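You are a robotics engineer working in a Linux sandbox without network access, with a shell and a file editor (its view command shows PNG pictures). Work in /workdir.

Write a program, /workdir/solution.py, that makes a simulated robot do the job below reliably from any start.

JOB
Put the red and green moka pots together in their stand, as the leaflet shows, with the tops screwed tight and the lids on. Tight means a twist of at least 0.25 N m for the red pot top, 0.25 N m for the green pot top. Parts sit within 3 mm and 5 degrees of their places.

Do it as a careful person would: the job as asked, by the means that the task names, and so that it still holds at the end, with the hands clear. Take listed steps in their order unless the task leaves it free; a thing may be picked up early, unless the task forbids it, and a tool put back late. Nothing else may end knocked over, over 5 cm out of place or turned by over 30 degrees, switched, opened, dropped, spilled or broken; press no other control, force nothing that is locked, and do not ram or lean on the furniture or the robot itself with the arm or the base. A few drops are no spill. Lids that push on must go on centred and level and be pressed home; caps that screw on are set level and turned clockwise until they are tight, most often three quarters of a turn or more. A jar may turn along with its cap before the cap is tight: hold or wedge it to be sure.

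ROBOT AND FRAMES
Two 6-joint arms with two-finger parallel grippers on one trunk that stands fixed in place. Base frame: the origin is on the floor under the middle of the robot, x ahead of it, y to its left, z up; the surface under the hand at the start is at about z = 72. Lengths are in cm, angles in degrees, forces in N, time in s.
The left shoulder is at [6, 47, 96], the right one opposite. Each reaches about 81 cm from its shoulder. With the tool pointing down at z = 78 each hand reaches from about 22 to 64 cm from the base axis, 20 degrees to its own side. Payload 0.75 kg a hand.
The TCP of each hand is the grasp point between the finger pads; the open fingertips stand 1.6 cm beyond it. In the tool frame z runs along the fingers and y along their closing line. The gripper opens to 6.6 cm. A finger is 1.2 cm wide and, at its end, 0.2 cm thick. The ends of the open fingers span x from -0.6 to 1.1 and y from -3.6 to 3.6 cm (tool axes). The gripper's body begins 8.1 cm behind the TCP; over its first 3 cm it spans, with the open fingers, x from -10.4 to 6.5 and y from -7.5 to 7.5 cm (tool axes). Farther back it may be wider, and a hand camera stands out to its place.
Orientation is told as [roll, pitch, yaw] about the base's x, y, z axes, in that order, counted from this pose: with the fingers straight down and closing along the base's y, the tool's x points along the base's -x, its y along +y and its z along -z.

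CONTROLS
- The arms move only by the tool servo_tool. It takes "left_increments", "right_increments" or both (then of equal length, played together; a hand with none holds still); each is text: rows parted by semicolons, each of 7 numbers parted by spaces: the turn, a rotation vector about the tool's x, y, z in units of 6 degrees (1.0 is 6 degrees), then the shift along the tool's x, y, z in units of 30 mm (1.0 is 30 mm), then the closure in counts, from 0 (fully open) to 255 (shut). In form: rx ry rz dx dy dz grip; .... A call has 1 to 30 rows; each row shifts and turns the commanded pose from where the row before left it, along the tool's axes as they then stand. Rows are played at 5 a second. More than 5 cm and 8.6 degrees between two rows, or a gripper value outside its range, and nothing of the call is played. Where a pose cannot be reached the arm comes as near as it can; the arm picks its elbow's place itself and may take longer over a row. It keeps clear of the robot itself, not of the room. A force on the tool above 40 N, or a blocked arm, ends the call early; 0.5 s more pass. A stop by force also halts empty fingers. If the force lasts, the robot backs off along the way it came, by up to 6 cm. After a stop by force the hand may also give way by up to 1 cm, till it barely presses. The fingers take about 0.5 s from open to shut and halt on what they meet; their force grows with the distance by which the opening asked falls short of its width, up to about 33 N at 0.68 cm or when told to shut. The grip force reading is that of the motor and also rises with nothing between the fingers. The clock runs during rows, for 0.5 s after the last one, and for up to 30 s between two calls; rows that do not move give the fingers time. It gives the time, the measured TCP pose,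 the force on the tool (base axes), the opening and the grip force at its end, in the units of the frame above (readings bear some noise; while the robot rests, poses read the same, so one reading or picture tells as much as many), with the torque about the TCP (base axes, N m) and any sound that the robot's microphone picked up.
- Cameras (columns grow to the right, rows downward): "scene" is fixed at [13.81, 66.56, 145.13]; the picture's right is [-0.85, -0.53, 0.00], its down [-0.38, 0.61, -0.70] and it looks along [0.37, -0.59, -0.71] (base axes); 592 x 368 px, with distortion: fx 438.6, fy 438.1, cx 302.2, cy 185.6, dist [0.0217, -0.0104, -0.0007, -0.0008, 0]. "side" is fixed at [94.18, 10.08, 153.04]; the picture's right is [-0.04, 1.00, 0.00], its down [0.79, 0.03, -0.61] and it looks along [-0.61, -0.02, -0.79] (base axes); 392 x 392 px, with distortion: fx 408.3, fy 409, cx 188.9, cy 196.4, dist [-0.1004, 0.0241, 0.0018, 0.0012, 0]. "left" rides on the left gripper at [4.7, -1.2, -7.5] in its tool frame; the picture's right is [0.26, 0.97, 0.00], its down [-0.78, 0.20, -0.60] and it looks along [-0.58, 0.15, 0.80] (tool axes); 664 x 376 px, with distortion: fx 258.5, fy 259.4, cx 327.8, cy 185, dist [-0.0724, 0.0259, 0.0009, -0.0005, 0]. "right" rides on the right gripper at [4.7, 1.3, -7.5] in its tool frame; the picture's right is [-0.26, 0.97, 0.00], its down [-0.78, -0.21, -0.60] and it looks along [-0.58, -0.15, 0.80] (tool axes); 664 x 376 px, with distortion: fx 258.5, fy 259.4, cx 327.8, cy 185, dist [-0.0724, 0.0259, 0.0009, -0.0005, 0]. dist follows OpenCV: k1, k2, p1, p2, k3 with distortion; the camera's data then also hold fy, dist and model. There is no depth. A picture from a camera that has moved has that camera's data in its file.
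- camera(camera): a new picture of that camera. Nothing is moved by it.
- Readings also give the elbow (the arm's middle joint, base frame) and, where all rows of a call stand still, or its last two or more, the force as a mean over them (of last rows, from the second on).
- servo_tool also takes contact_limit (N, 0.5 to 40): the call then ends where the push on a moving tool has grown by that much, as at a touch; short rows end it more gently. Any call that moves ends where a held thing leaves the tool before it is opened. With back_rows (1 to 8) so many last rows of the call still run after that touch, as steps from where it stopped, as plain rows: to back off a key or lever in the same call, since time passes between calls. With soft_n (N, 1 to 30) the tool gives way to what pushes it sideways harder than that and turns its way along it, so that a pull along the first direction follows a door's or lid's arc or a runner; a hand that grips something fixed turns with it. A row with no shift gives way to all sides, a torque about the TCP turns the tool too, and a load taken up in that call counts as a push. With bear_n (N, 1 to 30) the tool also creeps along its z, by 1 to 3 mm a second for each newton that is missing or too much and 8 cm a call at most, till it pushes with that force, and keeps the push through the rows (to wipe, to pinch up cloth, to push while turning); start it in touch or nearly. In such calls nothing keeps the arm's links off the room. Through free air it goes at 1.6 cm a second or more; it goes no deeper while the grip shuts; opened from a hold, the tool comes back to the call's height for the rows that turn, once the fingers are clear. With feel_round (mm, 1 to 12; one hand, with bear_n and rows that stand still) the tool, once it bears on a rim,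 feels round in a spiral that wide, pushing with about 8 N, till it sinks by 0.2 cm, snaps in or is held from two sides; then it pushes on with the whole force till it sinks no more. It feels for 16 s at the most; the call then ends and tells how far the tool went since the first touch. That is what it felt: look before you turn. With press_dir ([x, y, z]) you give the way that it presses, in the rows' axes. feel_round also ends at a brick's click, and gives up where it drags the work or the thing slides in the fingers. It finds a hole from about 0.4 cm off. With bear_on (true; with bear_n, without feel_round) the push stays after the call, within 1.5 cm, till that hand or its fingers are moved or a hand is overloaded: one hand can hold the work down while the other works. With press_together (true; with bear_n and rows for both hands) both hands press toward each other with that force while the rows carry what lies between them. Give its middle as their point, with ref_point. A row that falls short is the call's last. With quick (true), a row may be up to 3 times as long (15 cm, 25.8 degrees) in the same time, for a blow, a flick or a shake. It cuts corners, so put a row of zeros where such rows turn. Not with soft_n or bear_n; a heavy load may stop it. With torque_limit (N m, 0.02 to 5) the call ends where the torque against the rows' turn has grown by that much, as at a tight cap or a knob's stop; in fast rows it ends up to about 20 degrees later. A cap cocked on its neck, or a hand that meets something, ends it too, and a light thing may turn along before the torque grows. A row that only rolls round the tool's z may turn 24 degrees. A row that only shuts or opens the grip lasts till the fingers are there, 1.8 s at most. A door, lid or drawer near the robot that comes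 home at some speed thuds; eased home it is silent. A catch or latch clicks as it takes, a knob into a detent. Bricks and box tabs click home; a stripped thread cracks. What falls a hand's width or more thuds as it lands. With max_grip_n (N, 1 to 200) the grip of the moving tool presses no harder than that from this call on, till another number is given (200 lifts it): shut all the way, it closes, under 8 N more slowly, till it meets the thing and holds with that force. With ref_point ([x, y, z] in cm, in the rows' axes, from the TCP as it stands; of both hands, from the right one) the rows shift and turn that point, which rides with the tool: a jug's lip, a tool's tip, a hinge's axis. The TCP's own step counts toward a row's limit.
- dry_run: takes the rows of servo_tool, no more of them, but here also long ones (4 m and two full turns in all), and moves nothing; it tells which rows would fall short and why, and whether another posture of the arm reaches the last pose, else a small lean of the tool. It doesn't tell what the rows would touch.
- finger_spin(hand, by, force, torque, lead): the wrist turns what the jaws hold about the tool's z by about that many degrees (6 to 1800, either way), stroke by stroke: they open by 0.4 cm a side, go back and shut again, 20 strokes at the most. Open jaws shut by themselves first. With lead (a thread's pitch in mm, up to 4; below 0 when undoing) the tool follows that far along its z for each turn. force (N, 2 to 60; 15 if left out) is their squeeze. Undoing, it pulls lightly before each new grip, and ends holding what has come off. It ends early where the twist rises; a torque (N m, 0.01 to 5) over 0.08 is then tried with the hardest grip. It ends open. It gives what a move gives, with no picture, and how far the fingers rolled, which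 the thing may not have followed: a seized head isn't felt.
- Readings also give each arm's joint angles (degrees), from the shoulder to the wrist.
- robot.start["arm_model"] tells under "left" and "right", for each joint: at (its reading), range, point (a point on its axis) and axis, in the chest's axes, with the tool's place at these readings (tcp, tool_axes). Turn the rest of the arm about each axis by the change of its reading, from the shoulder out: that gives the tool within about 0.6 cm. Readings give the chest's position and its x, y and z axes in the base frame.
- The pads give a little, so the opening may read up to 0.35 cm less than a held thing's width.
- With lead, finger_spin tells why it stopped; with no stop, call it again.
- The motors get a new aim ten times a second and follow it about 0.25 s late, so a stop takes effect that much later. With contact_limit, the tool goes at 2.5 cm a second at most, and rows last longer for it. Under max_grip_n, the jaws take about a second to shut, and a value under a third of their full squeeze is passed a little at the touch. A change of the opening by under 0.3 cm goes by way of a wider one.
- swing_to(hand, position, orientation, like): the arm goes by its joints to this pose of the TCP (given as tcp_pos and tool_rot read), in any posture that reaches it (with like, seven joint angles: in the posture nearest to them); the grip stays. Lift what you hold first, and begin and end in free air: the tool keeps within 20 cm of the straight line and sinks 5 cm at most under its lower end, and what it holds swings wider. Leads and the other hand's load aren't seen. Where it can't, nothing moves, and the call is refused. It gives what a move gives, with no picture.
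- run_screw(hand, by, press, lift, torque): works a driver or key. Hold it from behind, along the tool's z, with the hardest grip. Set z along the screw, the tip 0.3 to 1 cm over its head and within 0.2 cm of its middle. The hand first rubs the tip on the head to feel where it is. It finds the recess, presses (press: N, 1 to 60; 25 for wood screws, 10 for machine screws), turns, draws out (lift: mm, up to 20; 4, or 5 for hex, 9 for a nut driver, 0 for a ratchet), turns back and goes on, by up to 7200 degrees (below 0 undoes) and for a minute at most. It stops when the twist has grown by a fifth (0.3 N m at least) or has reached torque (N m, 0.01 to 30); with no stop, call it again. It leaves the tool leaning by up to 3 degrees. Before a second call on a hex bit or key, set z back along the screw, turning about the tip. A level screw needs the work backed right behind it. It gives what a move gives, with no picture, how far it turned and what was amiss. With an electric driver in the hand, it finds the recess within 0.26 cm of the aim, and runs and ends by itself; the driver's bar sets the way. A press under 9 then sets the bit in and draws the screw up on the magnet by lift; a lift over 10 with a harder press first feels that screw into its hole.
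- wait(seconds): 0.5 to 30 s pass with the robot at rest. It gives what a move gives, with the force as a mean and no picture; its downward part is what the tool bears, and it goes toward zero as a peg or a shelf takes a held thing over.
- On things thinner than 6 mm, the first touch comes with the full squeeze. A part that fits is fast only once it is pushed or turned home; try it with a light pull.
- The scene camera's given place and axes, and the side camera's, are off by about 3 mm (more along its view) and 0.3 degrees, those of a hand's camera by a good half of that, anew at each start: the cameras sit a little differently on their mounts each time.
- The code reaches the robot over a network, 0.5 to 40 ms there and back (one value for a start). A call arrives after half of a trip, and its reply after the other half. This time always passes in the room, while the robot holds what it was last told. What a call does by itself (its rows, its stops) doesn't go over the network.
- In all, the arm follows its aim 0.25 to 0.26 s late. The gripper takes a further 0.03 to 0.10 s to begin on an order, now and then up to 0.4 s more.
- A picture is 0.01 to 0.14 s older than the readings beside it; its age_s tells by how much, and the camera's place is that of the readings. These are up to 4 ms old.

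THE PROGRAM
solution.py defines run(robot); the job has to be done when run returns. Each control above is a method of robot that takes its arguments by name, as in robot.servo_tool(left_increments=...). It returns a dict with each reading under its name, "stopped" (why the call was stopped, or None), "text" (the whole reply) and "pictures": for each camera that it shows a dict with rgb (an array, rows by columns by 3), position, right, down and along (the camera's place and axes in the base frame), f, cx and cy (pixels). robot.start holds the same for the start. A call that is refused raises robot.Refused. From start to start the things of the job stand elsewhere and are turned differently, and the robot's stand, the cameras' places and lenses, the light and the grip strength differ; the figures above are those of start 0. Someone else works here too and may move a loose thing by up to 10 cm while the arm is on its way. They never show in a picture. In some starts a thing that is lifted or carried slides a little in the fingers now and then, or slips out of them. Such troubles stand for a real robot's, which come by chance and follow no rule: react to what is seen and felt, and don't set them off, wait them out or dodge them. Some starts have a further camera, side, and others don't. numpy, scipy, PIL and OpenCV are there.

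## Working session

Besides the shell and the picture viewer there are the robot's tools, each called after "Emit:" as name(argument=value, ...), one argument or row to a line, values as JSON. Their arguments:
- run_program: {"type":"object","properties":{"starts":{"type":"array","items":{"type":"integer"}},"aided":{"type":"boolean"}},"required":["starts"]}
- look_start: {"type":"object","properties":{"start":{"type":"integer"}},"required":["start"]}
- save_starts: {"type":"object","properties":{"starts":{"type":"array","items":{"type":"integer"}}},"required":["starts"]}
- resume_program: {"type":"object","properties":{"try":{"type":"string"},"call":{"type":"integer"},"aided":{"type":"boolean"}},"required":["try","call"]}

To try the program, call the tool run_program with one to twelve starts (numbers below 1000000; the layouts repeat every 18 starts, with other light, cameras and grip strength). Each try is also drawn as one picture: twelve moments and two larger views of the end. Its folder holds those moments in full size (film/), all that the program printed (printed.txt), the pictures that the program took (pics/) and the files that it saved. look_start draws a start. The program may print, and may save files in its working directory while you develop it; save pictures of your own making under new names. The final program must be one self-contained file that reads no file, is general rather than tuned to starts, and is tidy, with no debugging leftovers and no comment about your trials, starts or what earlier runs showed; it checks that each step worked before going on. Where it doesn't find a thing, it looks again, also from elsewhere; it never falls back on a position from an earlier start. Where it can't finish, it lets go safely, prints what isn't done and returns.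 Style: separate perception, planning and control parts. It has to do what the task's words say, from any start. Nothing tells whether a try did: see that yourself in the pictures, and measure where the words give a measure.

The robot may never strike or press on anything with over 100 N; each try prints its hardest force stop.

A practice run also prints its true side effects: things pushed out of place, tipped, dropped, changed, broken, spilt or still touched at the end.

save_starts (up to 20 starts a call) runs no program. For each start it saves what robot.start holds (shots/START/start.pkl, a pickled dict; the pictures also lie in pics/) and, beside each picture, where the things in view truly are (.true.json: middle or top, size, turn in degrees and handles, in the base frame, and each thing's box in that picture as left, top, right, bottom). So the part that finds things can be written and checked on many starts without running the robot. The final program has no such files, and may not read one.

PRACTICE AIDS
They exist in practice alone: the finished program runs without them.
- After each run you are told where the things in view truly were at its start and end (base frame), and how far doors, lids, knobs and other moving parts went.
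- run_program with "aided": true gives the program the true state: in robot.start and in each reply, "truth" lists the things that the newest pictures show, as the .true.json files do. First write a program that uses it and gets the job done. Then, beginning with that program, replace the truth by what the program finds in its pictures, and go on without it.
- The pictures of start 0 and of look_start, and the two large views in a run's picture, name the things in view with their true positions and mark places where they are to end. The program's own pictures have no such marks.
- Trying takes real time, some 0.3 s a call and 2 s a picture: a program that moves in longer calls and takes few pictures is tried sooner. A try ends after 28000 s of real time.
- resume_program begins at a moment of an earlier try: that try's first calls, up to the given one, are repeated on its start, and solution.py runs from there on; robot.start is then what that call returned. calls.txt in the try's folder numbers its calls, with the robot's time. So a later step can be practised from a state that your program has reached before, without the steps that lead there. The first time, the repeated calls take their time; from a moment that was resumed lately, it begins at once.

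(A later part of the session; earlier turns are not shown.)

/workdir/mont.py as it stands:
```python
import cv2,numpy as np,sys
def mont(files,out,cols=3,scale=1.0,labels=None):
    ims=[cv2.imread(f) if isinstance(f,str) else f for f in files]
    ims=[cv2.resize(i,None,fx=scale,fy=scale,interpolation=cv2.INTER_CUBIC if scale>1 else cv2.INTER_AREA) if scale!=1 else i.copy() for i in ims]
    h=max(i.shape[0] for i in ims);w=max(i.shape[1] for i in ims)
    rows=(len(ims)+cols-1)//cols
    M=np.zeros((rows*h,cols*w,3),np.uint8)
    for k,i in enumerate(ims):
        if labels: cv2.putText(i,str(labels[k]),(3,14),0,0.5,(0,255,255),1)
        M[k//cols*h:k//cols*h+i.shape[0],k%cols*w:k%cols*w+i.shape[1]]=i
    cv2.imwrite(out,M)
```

View /workdir/v/a.png

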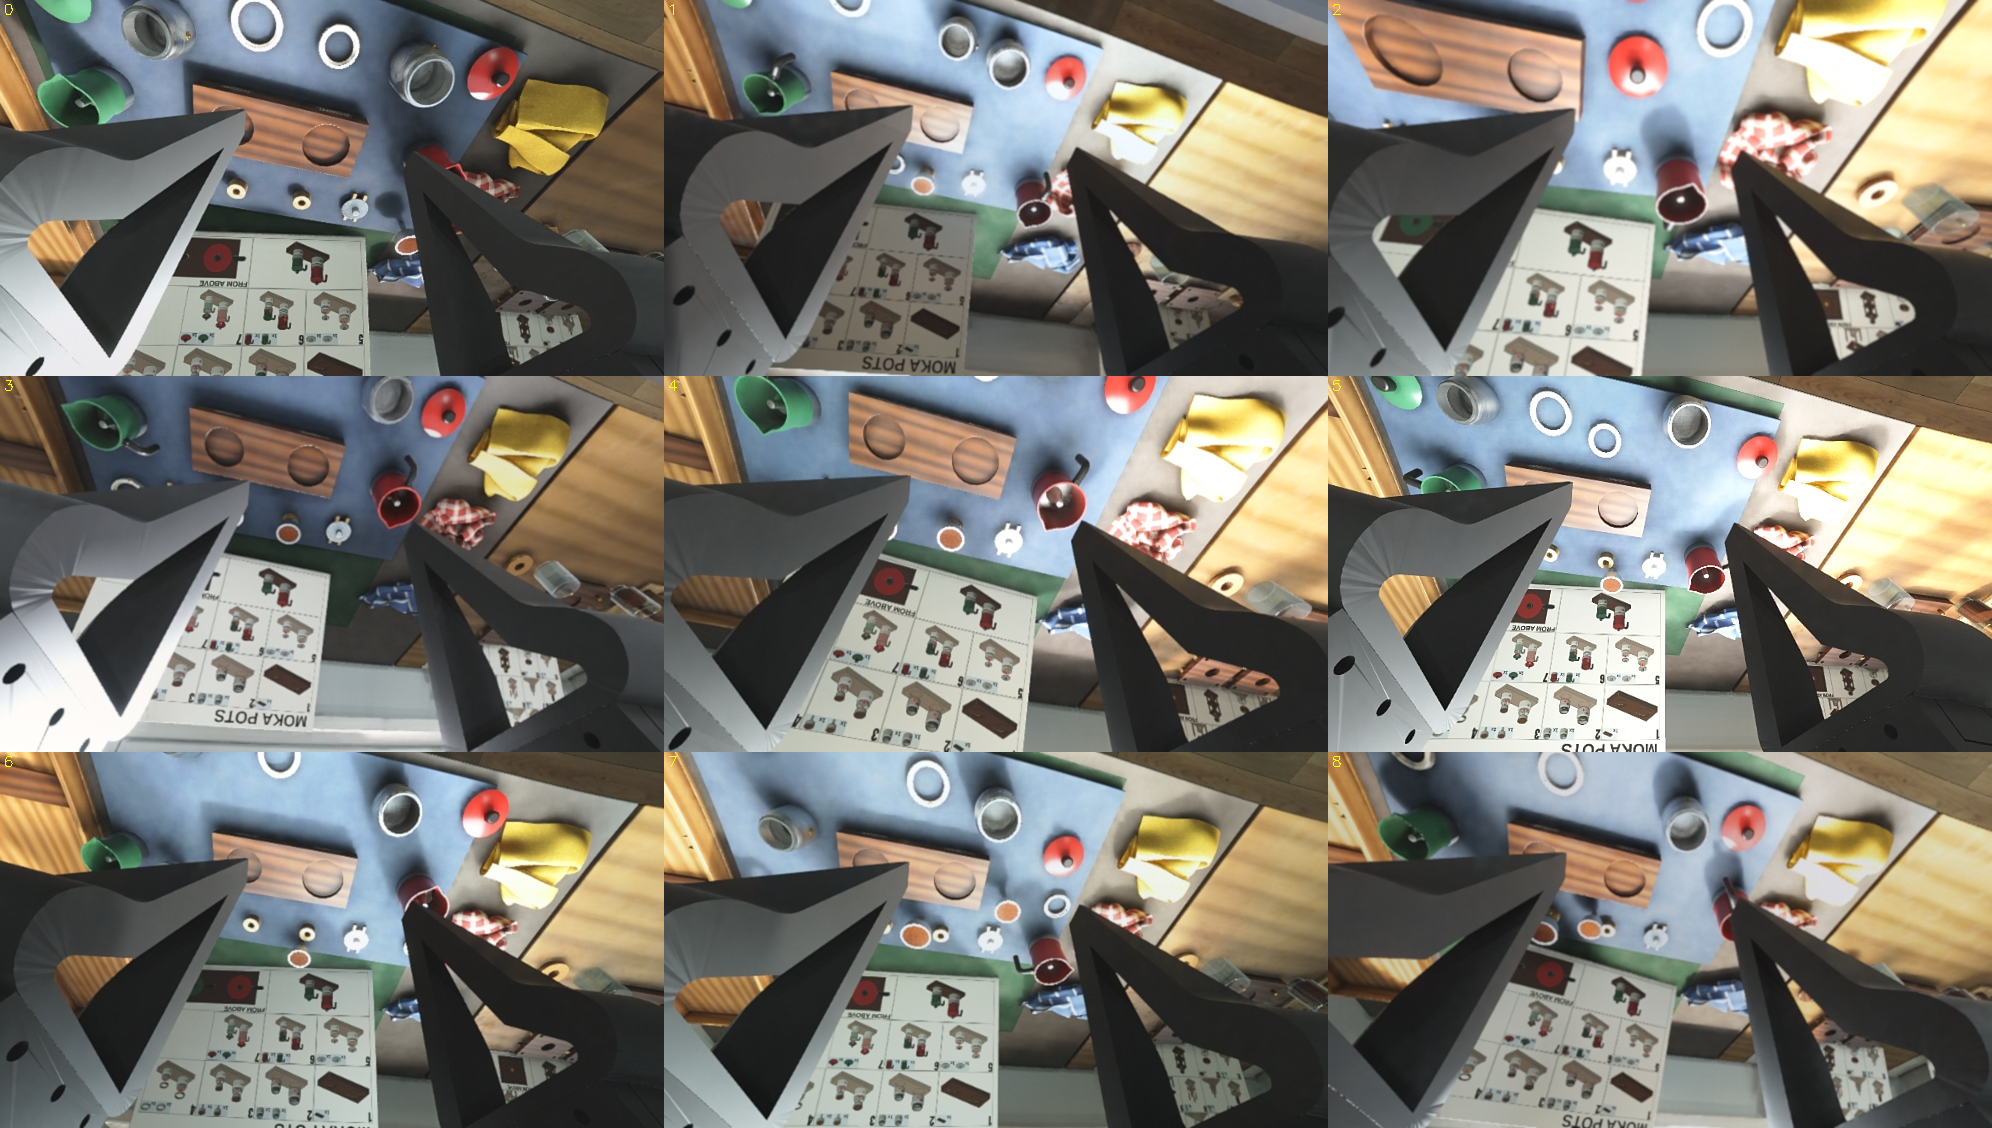

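View /workdir/v/b.png

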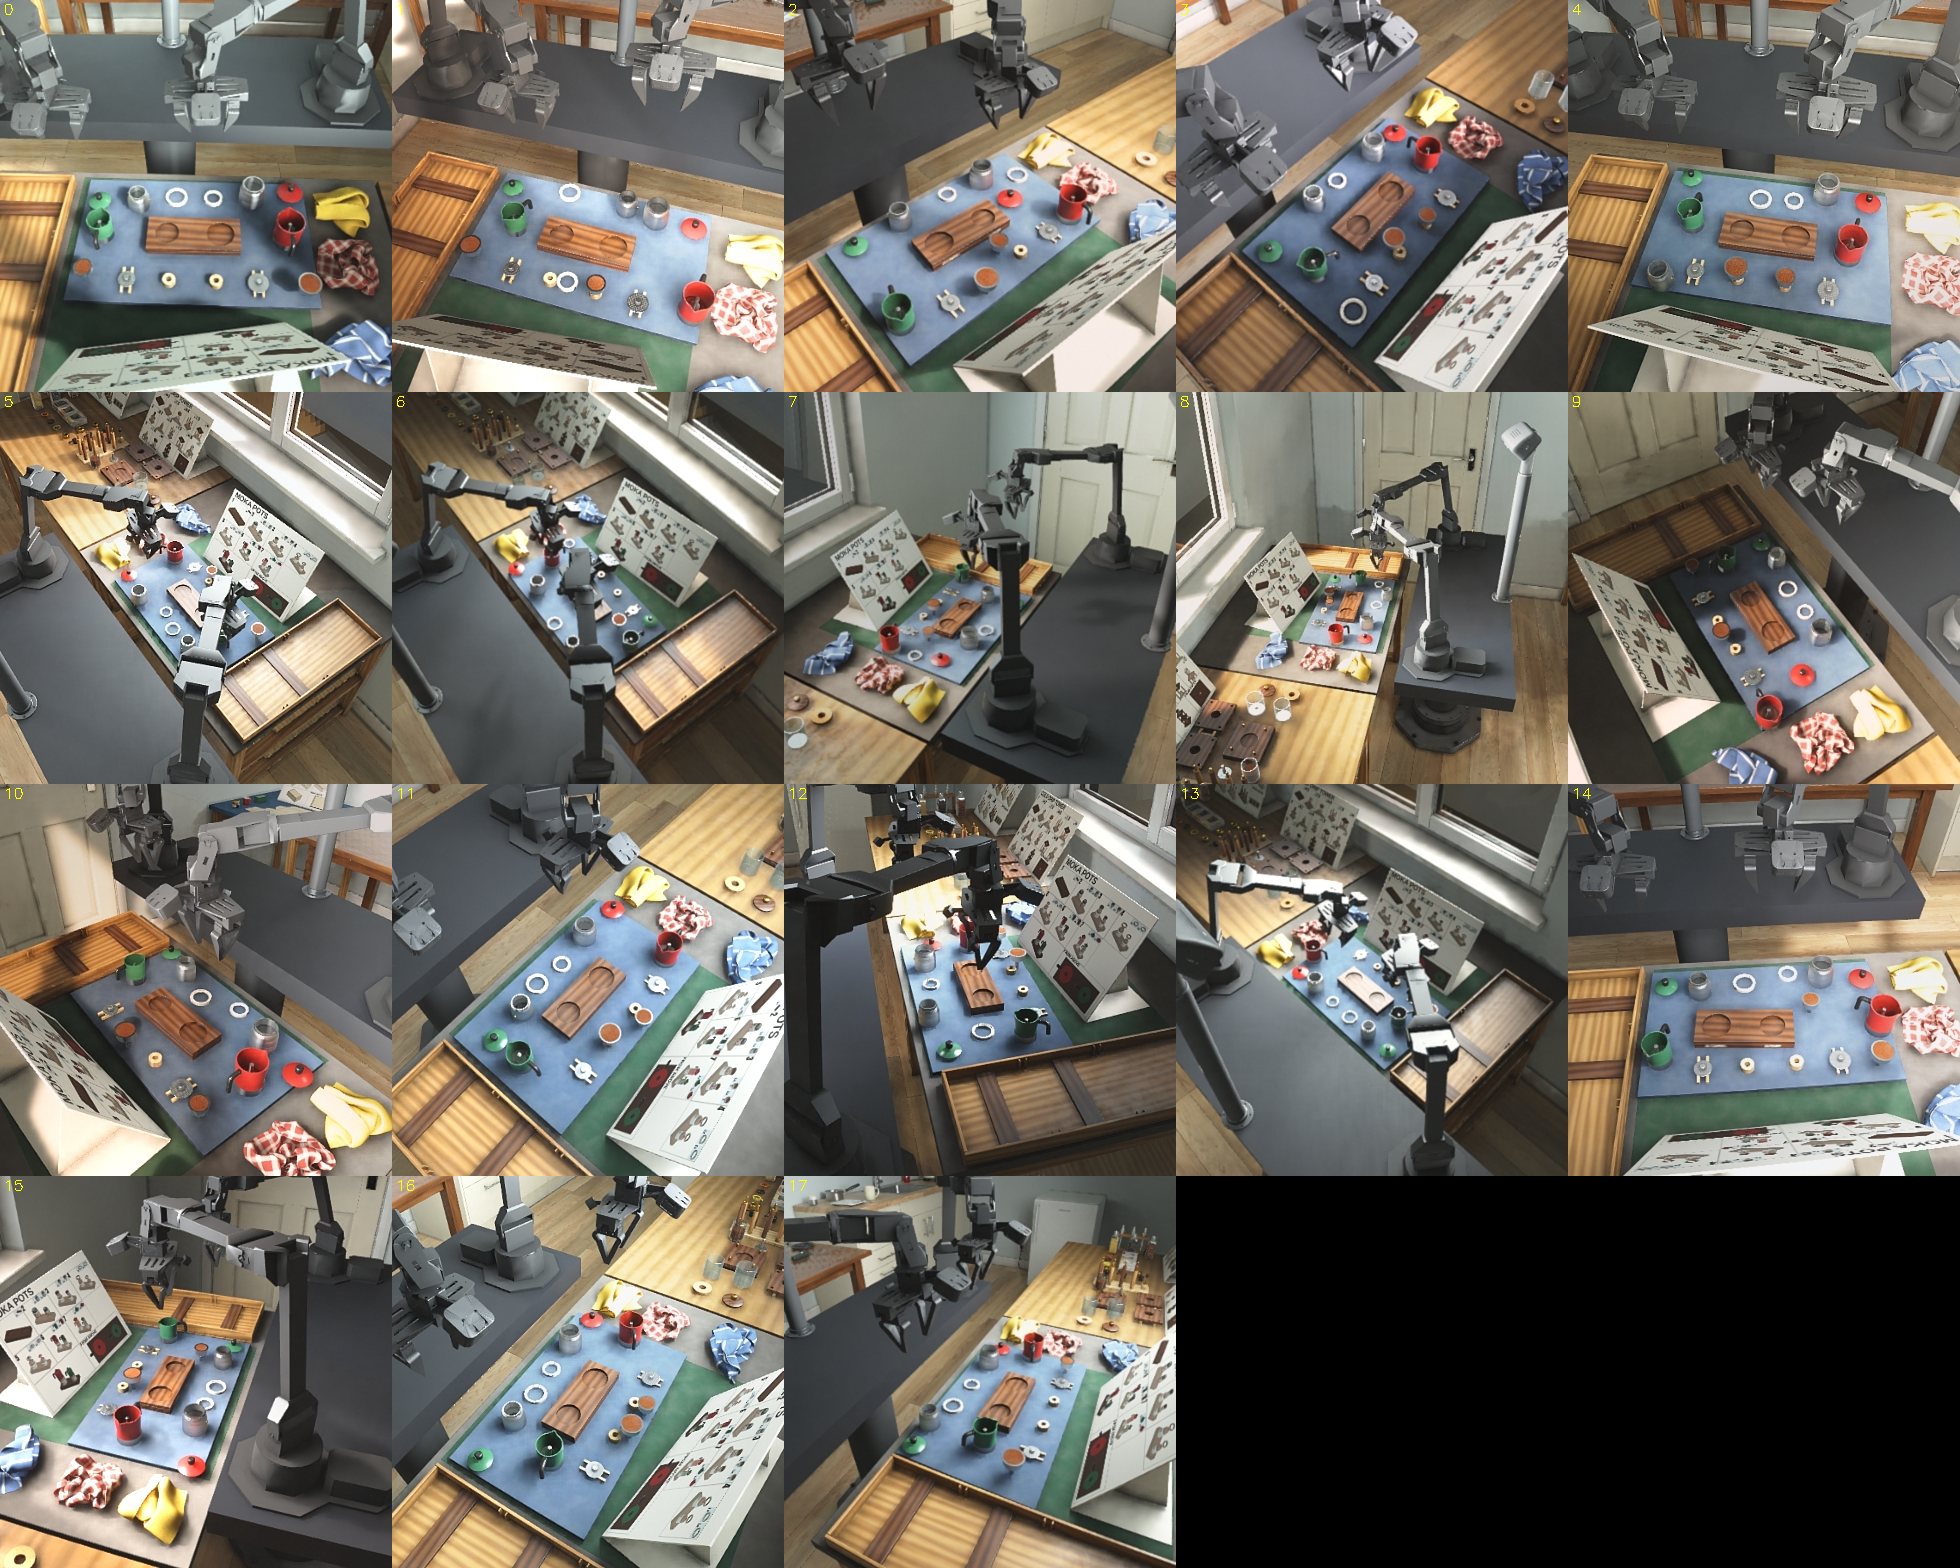

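View /workdir/v/c.png

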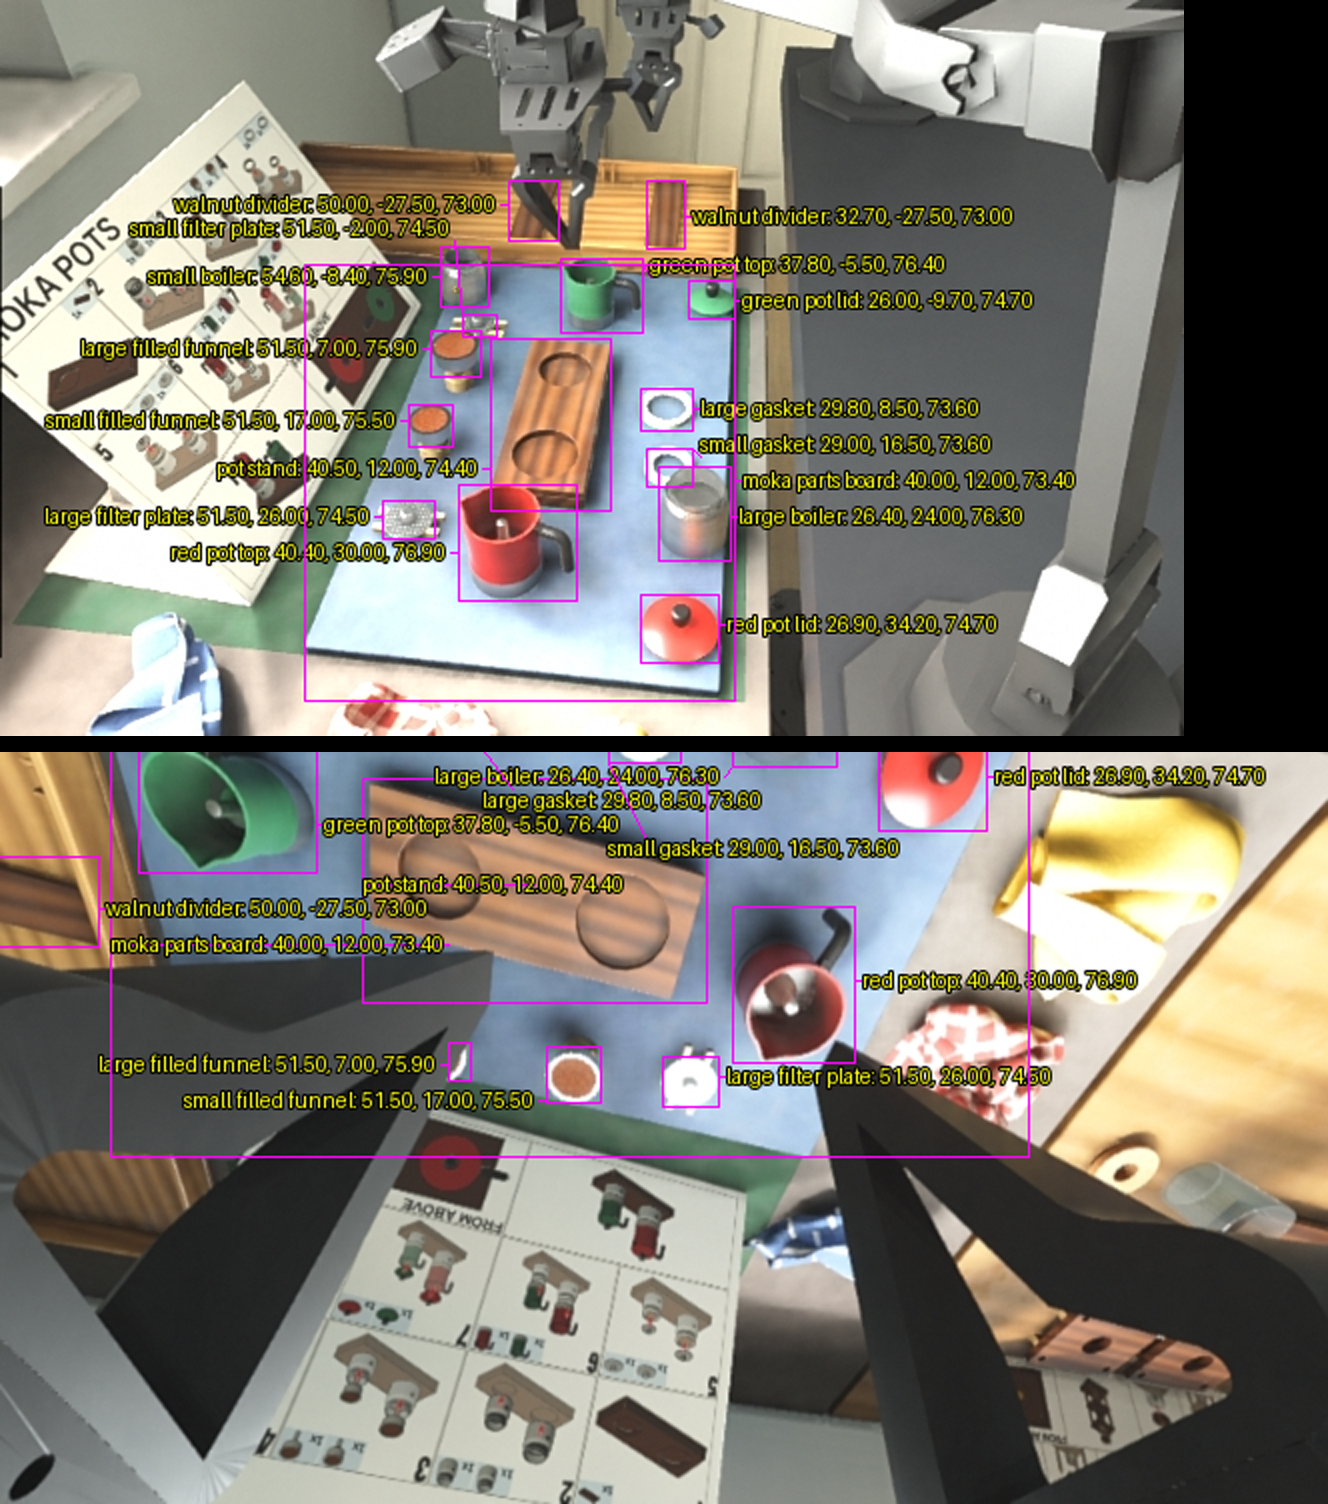

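```bash
cd /workdir; mkdir -p exp; cat > exp/lib0.py <<'E'
import numpy as np, pickle, time, math
from scipy.spatial.transform import Rotation as Rot
R0=np.diag([-1.,1,-1])
def rpy2R(rpy): return Rot.from_euler('xyz',rpy,degrees=True).as_matrix()@R0
def R2rpy(R): return Rot.from_matrix(R@R0).as_euler('xyz',degrees=True)
class Arm:
    def __init__(s,W,side):
        s.W=W;s.side=side;s.grip=0
    @property
    def p(s): return np.array(s.W.last[s.side+'_tcp_pos'])
    @property
    def R(s): return rpy2R(s.W.last[s.side+'_tool_rot'])
    @property
    def q(s): return np.array(s.W.last[s.side+'_joint angles'])
    @property
    def f(s): return np.array(s.W.last[s.side+'_contact_force'])
    @property
    def w(s): return s.W.last[s.side+'_grip_width']
    def rows(s,p,R,step=3.0,ang=7.0,grip=None,p0=None,Rs=None):
        p0=s.p if p0 is None else p0;Rs=s.R if Rs is None else Rs
        g=s.grip if grip is None else grip
        rv=Rot.from_matrix(Rs.T@R).as_rotvec()
        n=max(1,math.ceil(np.linalg.norm(p-p0)/step),math.ceil(np.degrees(np.linalg.norm(rv))/ang))
        out=[];Rc=Rs
        for i in range(n):
            d=Rc.T@(p-p0)/n/3
            r=np.degrees(rv)/n/6
            out.append(' '.join(f'{v:.4f}' for v in [*r,*d])+f' {int(g)}')
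            Rc=Rc@Rot.from_rotvec(rv/n).as_matrix()
        return out
    def play(s,rows,**k):
        for i in range(0,len(rows),30):
            r=s.W.call('servo_tool',**{s.side+'_increments':';'.join(rows[i:i+30])},**k)
            if r['stopped']: break
        return r
    def go(s,p,R=None,step=3.0,**k):
        p=np.array(p,float);R=s.R if R is None else R
        return s.play(s.rows(p,R,step),**k)
    def setgrip(s,g,**k):
        s.grip=g
        return s.play([f'0 0 0 0 0 0 {g}'],**k)
    def show(s,tag=''):
        L=s.W.last;d=s.side
        print(tag,'t',L['time_s'],'p',L[d+'_tcp_pos'],'r',L[d+'_tool_rot'],'F',L[d+'_contact_force'],'M',L[d+'_moment'],'w',L[d+'_grip_width'],L[d+'_finger_force'],'q',L[d+'_joint angles'],'stop',L['stopped'])
class World:
    def __init__(s,robot):
        s.robot=robot;s.last=dict(robot.start);s.log=[];s.truth={}
        s.L=Arm(s,'left');s.Rr=Arm(s,'right');s.note(robot.start)
    def note(s,r):
        for t in (r.get('truth') or []):
            if isinstance(t,dict): s.truth[t['name']]=t
    def call(s,name,**k):
        r=getattr(s.robot,name)(**k)
        s.last.update(r);s.note(r)
        return r
    def pic(s,cam,tag=''):
        r=s.call('camera',camera=cam)
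        s.log.append(dict(tag=tag,cam=cam,pic=r['pictures'][cam],read={k:v for k,v in s.last.items() if k not in('pictures','text')}))
        return r['pictures'][cam]
    def save(s,name='log.pkl'):
        pickle.dump(s.log,open(name,'wb'))
E
cat > exp/e1.py <<'E'
def run(robot):
    W=World(robot);L=W.L
    print(type(robot.start['truth']), str(robot.start['truth'])[:300])
    t=time.time()
    r=L.setgrip(0);print(r['text']);print(r.keys(),list(r['pictures']),time.time()-t)
    for i in range(2):
        L.setgrip(0);L.show('zero')
    r=W.call('camera',camera='left');print(r['text']);print(r.keys())
    L.go([45,10,95],rpy2R([0,0,0]));L.show('go')
    L.setgrip(0);L.show('zero')
    L.go([45,10,95],rpy2R([0,0,0]));L.show('go')
    L.go([45,10,95],rpy2R([0,0,0]));L.show('go')
    for y in (16,6):
        L.go([55,y,95],rpy2R([0,-30,0]));L.show('leaf');W.pic('left','leaf')
    L.go([58,14,90],rpy2R([0,-45,0]));L.show('leaf');W.pic('left','leaf')
    L.go([45,10,95],rpy2R([0,0,0]));L.show('go')
    for n in ['large boiler','small gasket','red pot lid','red pot top','large filled funnel','large filter plate','pot stand']:
        t=W.truth[n];c=np.array(t['centre']);top=t['foot_top_z'][1]
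        L.go([c[0]-1,c[1],90],rpy2R([0,0,0]))
        L.go([c[0]-1.5,c[1],top+4],rpy2R([0,0,0]));L.show(n);W.pic('left',n)
        L.go([c[0]-1,c[1],90],rpy2R([0,0,0]))
    print(robot.dry_run(left_increments='0 0 0 -30 0 0 0')['text'])
    W.save()
E
cat exp/lib0.py exp/e1.py > solution.py
```

```text
(no output)
```

Emit:
run_program(
  starts=[0],
  aided=true,
)

```text
start 0: the program ran to its end; ended at 41 s after 44 calls; force stops 0; side effects: none; picture: runs/003_start0/film.png
truly, at the start (base frame, cm): pot stand middle [44.9, 9.1, 74.4], turned -90.0 degrees; large boiler middle [33.3, 22.7, 76.3], turned -90.0 degrees; large filled funnel middle [57.7, 32.9, 75.9], turned -165.0 degrees; large gasket middle [33.4, 4.5, 73.6], turned -90.0 degrees; large filter plate middle [55.8, 23.1, 74.5], turned -90.0 degrees; red pot lid middle [31.0, 32.5, 74.7], turned -89.0 degrees; small boiler middle [36.0, -4.4, 75.9], turned -176.0 degrees; small filled funnel middle [55.4, -13.8, 75.5], turned 5.0 degrees; small gasket middle [33.3, 13.5, 73.6], turned -90.0 degrees; small filter plate middle [55.9, -4.9, 74.5], turned -90.0 degrees; green pot lid middle [35.3, -14.2, 74.7], turned 121.0 degrees; red pot top middle [45.8, 30.1, 76.9], turned -180.0 degrees; green pot top middle [46.1, -11.9, 76.4], turned -180.0 degrees; moka parts board middle [44.4, 9.1, 73.4], turned -90.0 degrees; walnut divider middle [37.7, -32.5, 73.0], turned -90.0 degrees; walnut divider middle [55.0, -32.5, 73.0], turned -90.0 degrees
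truly, at the end (base frame, cm): pot stand middle [44.9, 9.1, 74.4], turned -90.0 degrees; large boiler middle [33.3, 22.7, 76.3], turned -90.0 degrees; large filled funnel middle [57.7, 32.9, 75.9], turned -165.0 degrees; large gasket middle [33.4, 4.5, 73.6], turned -90.0 degrees; large filter plate middle [55.8, 23.1, 74.5], turned -90.0 degrees; red pot lid middle [31.0, 32.5, 74.7], turned -89.0 degrees; small boiler middle [36.0, -4.4, 75.9], turned -176.0 degrees; small filled funnel middle [55.4, -13.8, 75.5], turned 5.0 degrees; small gasket middle [33.3, 13.5, 73.6], turned -90.0 degrees; small filter plate middle [55.9, -4.9, 74.5], turned -90.0 degrees; green pot lid middle [35.3, -14.2, 74.7], turned 121.0 degrees; red pot top middle [45.8, 30.1, 76.9], turned -180.0 degrees; green pot top middle [46.1, -11.9, 76.4], turned -180.0 degrees; moka parts board middle [44.4, 9.1, 73.4], turned -90.0 degrees; walnut divider middle [37.7, -32.5, 73.0], turned -90.0 degrees; moka leaflet middle [76.7, 9.1, 85.3], turned -80.0 degrees
8, 0.2, 89.3, 43.8] stop None
zero t 4.3 p [44.73, 9.97, 95.28] r [-0.2, 0.0, 0.2] F [-13.6, 12.2, -4.0] M [-0.1, -0.23, 0.0] w 6.6 0.1 q [43.6, 39.1, 0.0, 51.4, 0.2, 89.4, 43.8] stop None
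go t 5.1 p [44.96, 9.9, 95.04] r [-0.2, -0.1, -0.3] F [-13.3, 12.1, -4.3] M [-0.22, -0.09, 0.01] w 6.6 0.1 q [43.6, 39.8, 0.0, 50.7, 0.1, 89.4, 43.2] stop None
go t 5.8 p [45.03, 9.89, 95.02] r [-0.1, -0.1, -0.2] F [-11.2, 9.8, -3.2] M [-0.08, -0.02, -0.05] w 6.6 0.2 q [43.5, 39.8, 0.0, 50.6, 0.0, 89.4, 43.3] stop None
leaf t 7.3 p [55.03, 16.08, 93.09] r [1.2, -28.0, -0.4] F [13.0, -10.6, -0.1] M [0.05, 0.13, 0.05] w 6.6 0.0 q [38.3, 33.1, 0.0, 70.7, -21.5, 56.1, 47.1] stop None
leaf t 8.7 p [55.05, 6.4, 96.82] r [-0.9, -31.3, 0.6] F [-14.2, 14.1, -2.9] M [-0.07, -0.08, -0.03] w 6.6 0.1 q [46.2, 46.9, 0.0, 39.8, -22.8, 71.5, 49.7] stop None
leaf t 10.0 p [57.85, 13.72, 88.11] r [1.2, -43.7, -0.7] F [11.7, -10.0, -3.1] M [0.04, 0.09, 0.14] w 6.6 0.0 q [41.4, 39.3, 0.0, 76.1, -47.0, 39.6, 71.8] stop None
go t 12.1 p [45.24, 10.36, 96.66] r [-0.8, -2.1, -0.2] F [-12.4, 12.5, -4.5] M [-0.08, -0.22, 0.03] w 6.6 0.1 q [43.3, 37.4, 0.0, 51.8, -0.8, 88.7, 43.1] stop None
large boiler t 15.2 p [32.02, 22.57, 84.54] r [-1.1, -1.0, -0.1] F [1.7, -0.1, 3.6] M [0.11, 0.15, 0.02] w 6.6 0.2 q [43.2, 12.6, 0.0, 117.9, 0.2, 48.1, 42.9] stop None
small gasket t 19.0 p [32.37, 12.89, 78.38] r [-0.4, -0.6, 0.0] F [3.4, -2.3, 3.2] M [0.14, 0.13, 0.04] w 6.6 0.1 q [52.4, 31.3, 0.0, 100.9, -0.2, 47.1, 52.5] stop None
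red pot lid t 23.6 p [29.8, 32.34, 81.22] r [-0.9, -1.4, 0.3] F [2.4, -0.9, 3.4] M [0.04, 0.16, 0.04] w 6.6 0.2 q [31.6, 6.5, 0.0, 136.4, 0.1, 35.4, 31.8] stop None
red pot top t 27.7 p [44.87, 30.03, 85.14] r [-0.5, -0.7, 0.2] F [3.2, -0.8, 4.1] M [0.06, 0.18, -0.04] w 6.6 0.1 q [23.5, 22.5, 0.0, 100.5, 0.2, 56.2, 23.5] stop None
large filled funnel t 31.5 p [56.82, 32.75, 83.12] r [-0.5, -0.9, -0.1] F [3.7, -0.5, 3.3] M [0.05, 0.16, -0.02] w 6.6 0.0 q [15.6, 42.2, 0.0, 69.6, 0.2, 67.2, 15.4] stop None
large filter plate t 35.6 p [54.7, 22.99, 79.75] r [0.0, -0.6, 0.0] F [3.8, -1.4, 3.9] M [0.05, 0.18, 0.01] w 6.6 0.0 q [26.3, 48.6, 0.0, 64.2, -0.2, 66.6, 26.4] stop None
pot stand t 40.2 p [44.15, 8.65, 81.79] r [-1.3, -2.0, 0.3] F [2.8, -2.1, 3.8] M [0.16, 0.09, -0.05] w 6.6 0.0 q [45.3, 45.2, 0.0, 66.7, -0.5, 65.9, 45.7] stop None
left hand would fall short: row 1 (row 1: the arm is stretched; short by 82.8 cm and 0.0 degrees; no clear posture reaches the last pose from here)
```

```bash
cd /workdir; ls runs/003_start0 runs/003_start0/pics | head -70; head -70 runs/003_start0/printed.txt | cut -c1-400; head -5 runs/003_start0/calls.txt | cut -c1-200
```

```text
runs/003_start0:
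calls.txt
film
film.png
log.pkl
pics
printed.txt
solution.py

runs/003_start0/pics:
000_left.json
000_left.png
000_right.json
000_right.png
000_scene.json
000_scene.png
000_side.json
000_side.png
004_left.json
004_left.png
011_left.json
011_left.png
013_left.json
013_left.png
015_left.json
015_left.png
020_left.json
020_left.png
025_left.json
025_left.png
030_left.json
030_left.png
034_left.json
034_left.png
039_left.json
039_left.png
044_left.json
044_left.png
049_left.json
049_left.png
<class 'list'> [{'name': 'pot stand', 'centre': [44.9, 9.1, 74.4], 'size': [21.0, 8.4, 2.4], 'yaw': -90.0, 'tilt': 0, 'foot_top_z': [73.2, 75.6]}, {'name': 'large boiler', 'centre': [33.3, 22.7, 76.3], 'size': [6.0, 6.0, 6.2], 'yaw': -90.0, 'tilt': 0, 'foot_top_z': [73.2, 79.4]}, {'name': 'large filled funnel', 'c
time_s: 0.8
left_tcp_pos: [33.67, 10.9, 97.99]
left_tool_rot: [0.7, 0.5, -0.1]
left_contact_force: [2.8, -3.0, 1.8]
left_mean force: [1.9, -2.78, 1.37]
left_moment: [0.22, 0.08, 0.01]
left_grip_width: 6.6
left_finger_force: 0.0
left_joint angles: [52.6, 20.5, 0.0, 77.3, 0.0, 83.1, 52.5]
left_elbow: [15.8, 34.04, 122.14]
right_tcp_pos: [37.7, -17.99, 98.46]
right_tool_rot: [-0.6, 0.6, 0.2]
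right_contact_force: [-2.9, -3.1, -1.4]
right_mean force: [-2.47, -2.45, -1.82]
right_moment: [0.18, -0.1, 0.0]
right_grip_width: 6.62
right_finger_force: 0.1
right_joint angles: [42.5, 15.4, 0.0, 84.1, 0.0, 81.5, 42.3]
right_elbow: [15.86, -37.72, 123.36]
left joints allow a turn about the tool's z of: [220.0, -120.0]
chest position: [-0.01, -0.01, 95.99]
chest axes: [[1.0, 0.0, 0.0], [0.0, 1.0, 0.0], [0.0, 0.0, 1.0]]
dict_keys(['stopped', 'text', 'time_s', 'left_tcp_pos', 'left_tool_rot', 'left_contact_force', 'left_mean force', 'left_moment', 'left_grip_width', 'left_finger_force', 'left_joint angles', 'left_elbow', 'right_tcp_pos', 'right_tool_rot', 'right_contact_force', 'right_mean force', 'right_moment', 'right_grip_width', 'right_finger_force', 'right_joint angles', 'right_elbow', "left joints allow a tu
zero t 1.5 p [33.67, 10.9, 97.98] r [0.7, 0.5, -0.1] F [2.1, -2.4, 1.7] M [0.2, 0.04, 0.01] w 6.6 0.1 q [52.6, 20.5, 0.0, 77.3, 0.0, 83.1, 52.5] stop None
zero t 2.2 p [33.67, 10.9, 97.98] r [0.7, 0.5, -0.1] F [2.7, -3.4, 1.7] M [0.18, 0.03, 0.0] w 6.6 0.1 q [52.6, 20.5, 0.0, 77.3, 0.0, 83.1, 52.5] stop None
taken
dict_keys(['stopped', 'text', 'taken', 'truth', 'pictures'])
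go t 3.6 p [44.68, 10.03, 95.27] r [-0.2, 0.1, 0.2] F [-12.4, 11.3, -4.2] M [-0.06, -0.14, 0.04] w 6.6 0.0 q [43.6, 38.9, 0.0, 51.8, 0.2, 89.3, 43.8] stop None
zero t 4.3 p [44.73, 9.97, 95.28] r [-0.2, 0.0, 0.2] F [-13.6, 12.2, -4.0] M [-0.1, -0.23, 0.0] w 6.6 0.1 q [43.6, 39.1, 0.0, 51.4, 0.2, 89.4, 43.8] stop None
go t 5.1 p [44.96, 9.9, 95.04] r [-0.2, -0.1, -0.3] F [-13.3, 12.1, -4.3] M [-0.22, -0.09, 0.01] w 6.6 0.1 q [43.6, 39.8, 0.0, 50.7, 0.1, 89.4, 43.2] stop None
go t 5.8 p [45.03, 9.89, 95.02] r [-0.1, -0.1, -0.2] F [-11.2, 9.8, -3.2] M [-0.08, -0.02, -0.05] w 6.6 0.2 q [43.5, 39.8, 0.0, 50.6, 0.0, 89.4, 43.3] stop None
leaf t 7.3 p [55.03, 16.08, 93.09] r [1.2, -28.0, -0.4] F [13.0, -10.6, -0.1] M [0.05, 0.13, 0.05] w 6.6 0.0 q [38.3, 33.1, 0.0, 70.7, -21.5, 56.1, 47.1] stop None
leaf t 8.7 p [55.05, 6.4, 96.82] r [-0.9, -31.3, 0.6] F [-14.2, 14.1, -2.9] M [-0.07, -0.08, -0.03] w 6.6 0.1 q [46.2, 46.9, 0.0, 39.8, -22.8, 71.5, 49.7] stop None
leaf t 10.0 p [57.85, 13.72, 88.11] r [1.2, -43.7, -0.7] F [11.7, -10.0, -3.1] M [0.04, 0.09, 0.14] w 6.6 0.0 q [41.4, 39.3, 0.0, 76.1, -47.0, 39.6, 71.8] stop None
go t 12.1 p [45.24, 10.36, 96.66] r [-0.8, -2.1, -0.2] F [-12.4, 12.5, -4.5] M [-0.08, -0.22, 0.03] w 6.6 0.1 q [43.3, 37.4, 0.0, 51.8, -0.8, 88.7, 43.1] stop None
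large boiler t 15.2 p [32.02, 22.57, 84.54] r [-1.1, -1.0, -0.1] F [1.7, -0.1, 3.6] M [0.11, 0.15, 0.02] w 6.6 0.2 q [43.2, 12.6, 0.0, 117.9, 0.2, 48.1, 42.9] stop None
small gasket t 19.0 p [32.37, 12.89, 78.38] r [-0.4, -0.6, 0.0] F [3.4, -2.3, 3.2] M [0.14, 0.13, 0.04] w 6.6 0.1 q [52.4, 31.3, 0.0, 100.9, -0.2, 47.1, 52.5] stop None
red pot lid t 23.6 p [29.8, 32.34, 81.22] r [-0.9, -1.4, 0.3] F [2.4, -0.9, 3.4] M [0.04, 0.16, 0.04] w 6.6 0.2 q [31.6, 6.5, 0.0, 136.4, 0.1, 35.4, 31.8] stop None
red pot top t 27.7 p [44.87, 30.03, 85.14] r [-0.5, -0.7, 0.2] F [3.2, -0.8, 4.1] M [0.06, 0.18, -0.04] w 6.6 0.1 q [23.5, 22.5, 0.0, 100.5, 0.2, 56.2, 23.5] stop None
large filled funnel t 31.5 p [56.82, 32.75, 83.12] r [-0.5, -0.9, -0.1] F [3.7, -0.5, 3.3] M [0.05, 0.16, -0.02] w 6.6 0.0 q [15.6, 42.2, 0.0, 69.6, 0.2, 67.2, 15.4] stop None
large filter plate t 35.6 p [54.7, 22.99, 79.75] r [0.0, -0.6, 0.0] F [3.8, -1.4, 3.9] M [0.05, 0.18, 0.01] w 6.6 0.0 q [26.3, 48.6, 0.0, 64.2, -0.2, 66.6, 26.4] stop None
pot stand t 40.2 p [44.15, 8.65, 81.79] r [-1.3, -2.0, 0.3] F [2.8, -2.1, 3.8] M [0.16, 0.09, -0.05] w 6.6 0.0 q [45.3, 45.2, 0.0, 66.7, -0.5, 65.9, 45.7] stop None
left hand would fall short: row 1 (row 1: the arm is stretched; short by 82.8 cm and 0.0 degrees; no clear posture reaches the last pose from here)
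1 0.8 s servo_tool
2 1.5 s servo_tool
3 2.2 s servo_tool
4 2.3 s camera
5 3.6 s servo_tool
```

```bash
cd /workdir; sed -n 24p runs/003_start0/printed.txt | cut -c380-; python3 -c "
from mont import *
d='runs/003_start0/pics/'
mont([cv2.imread(d+f'{k:03d}_left.png')[::-1,::-1] for k in (11,13,15)],'v/a.png',1,1.8)
mont([d+f'{k:03d}_left.png' for k in (20,25,30,34,39,44,49)],'v/b.png',3,1)
"
```

```text
eft joints allow a turn about the tool's z of", 'chest position', 'chest axes', 'truth', 'pictures']) [] 0.5011141300201416
```

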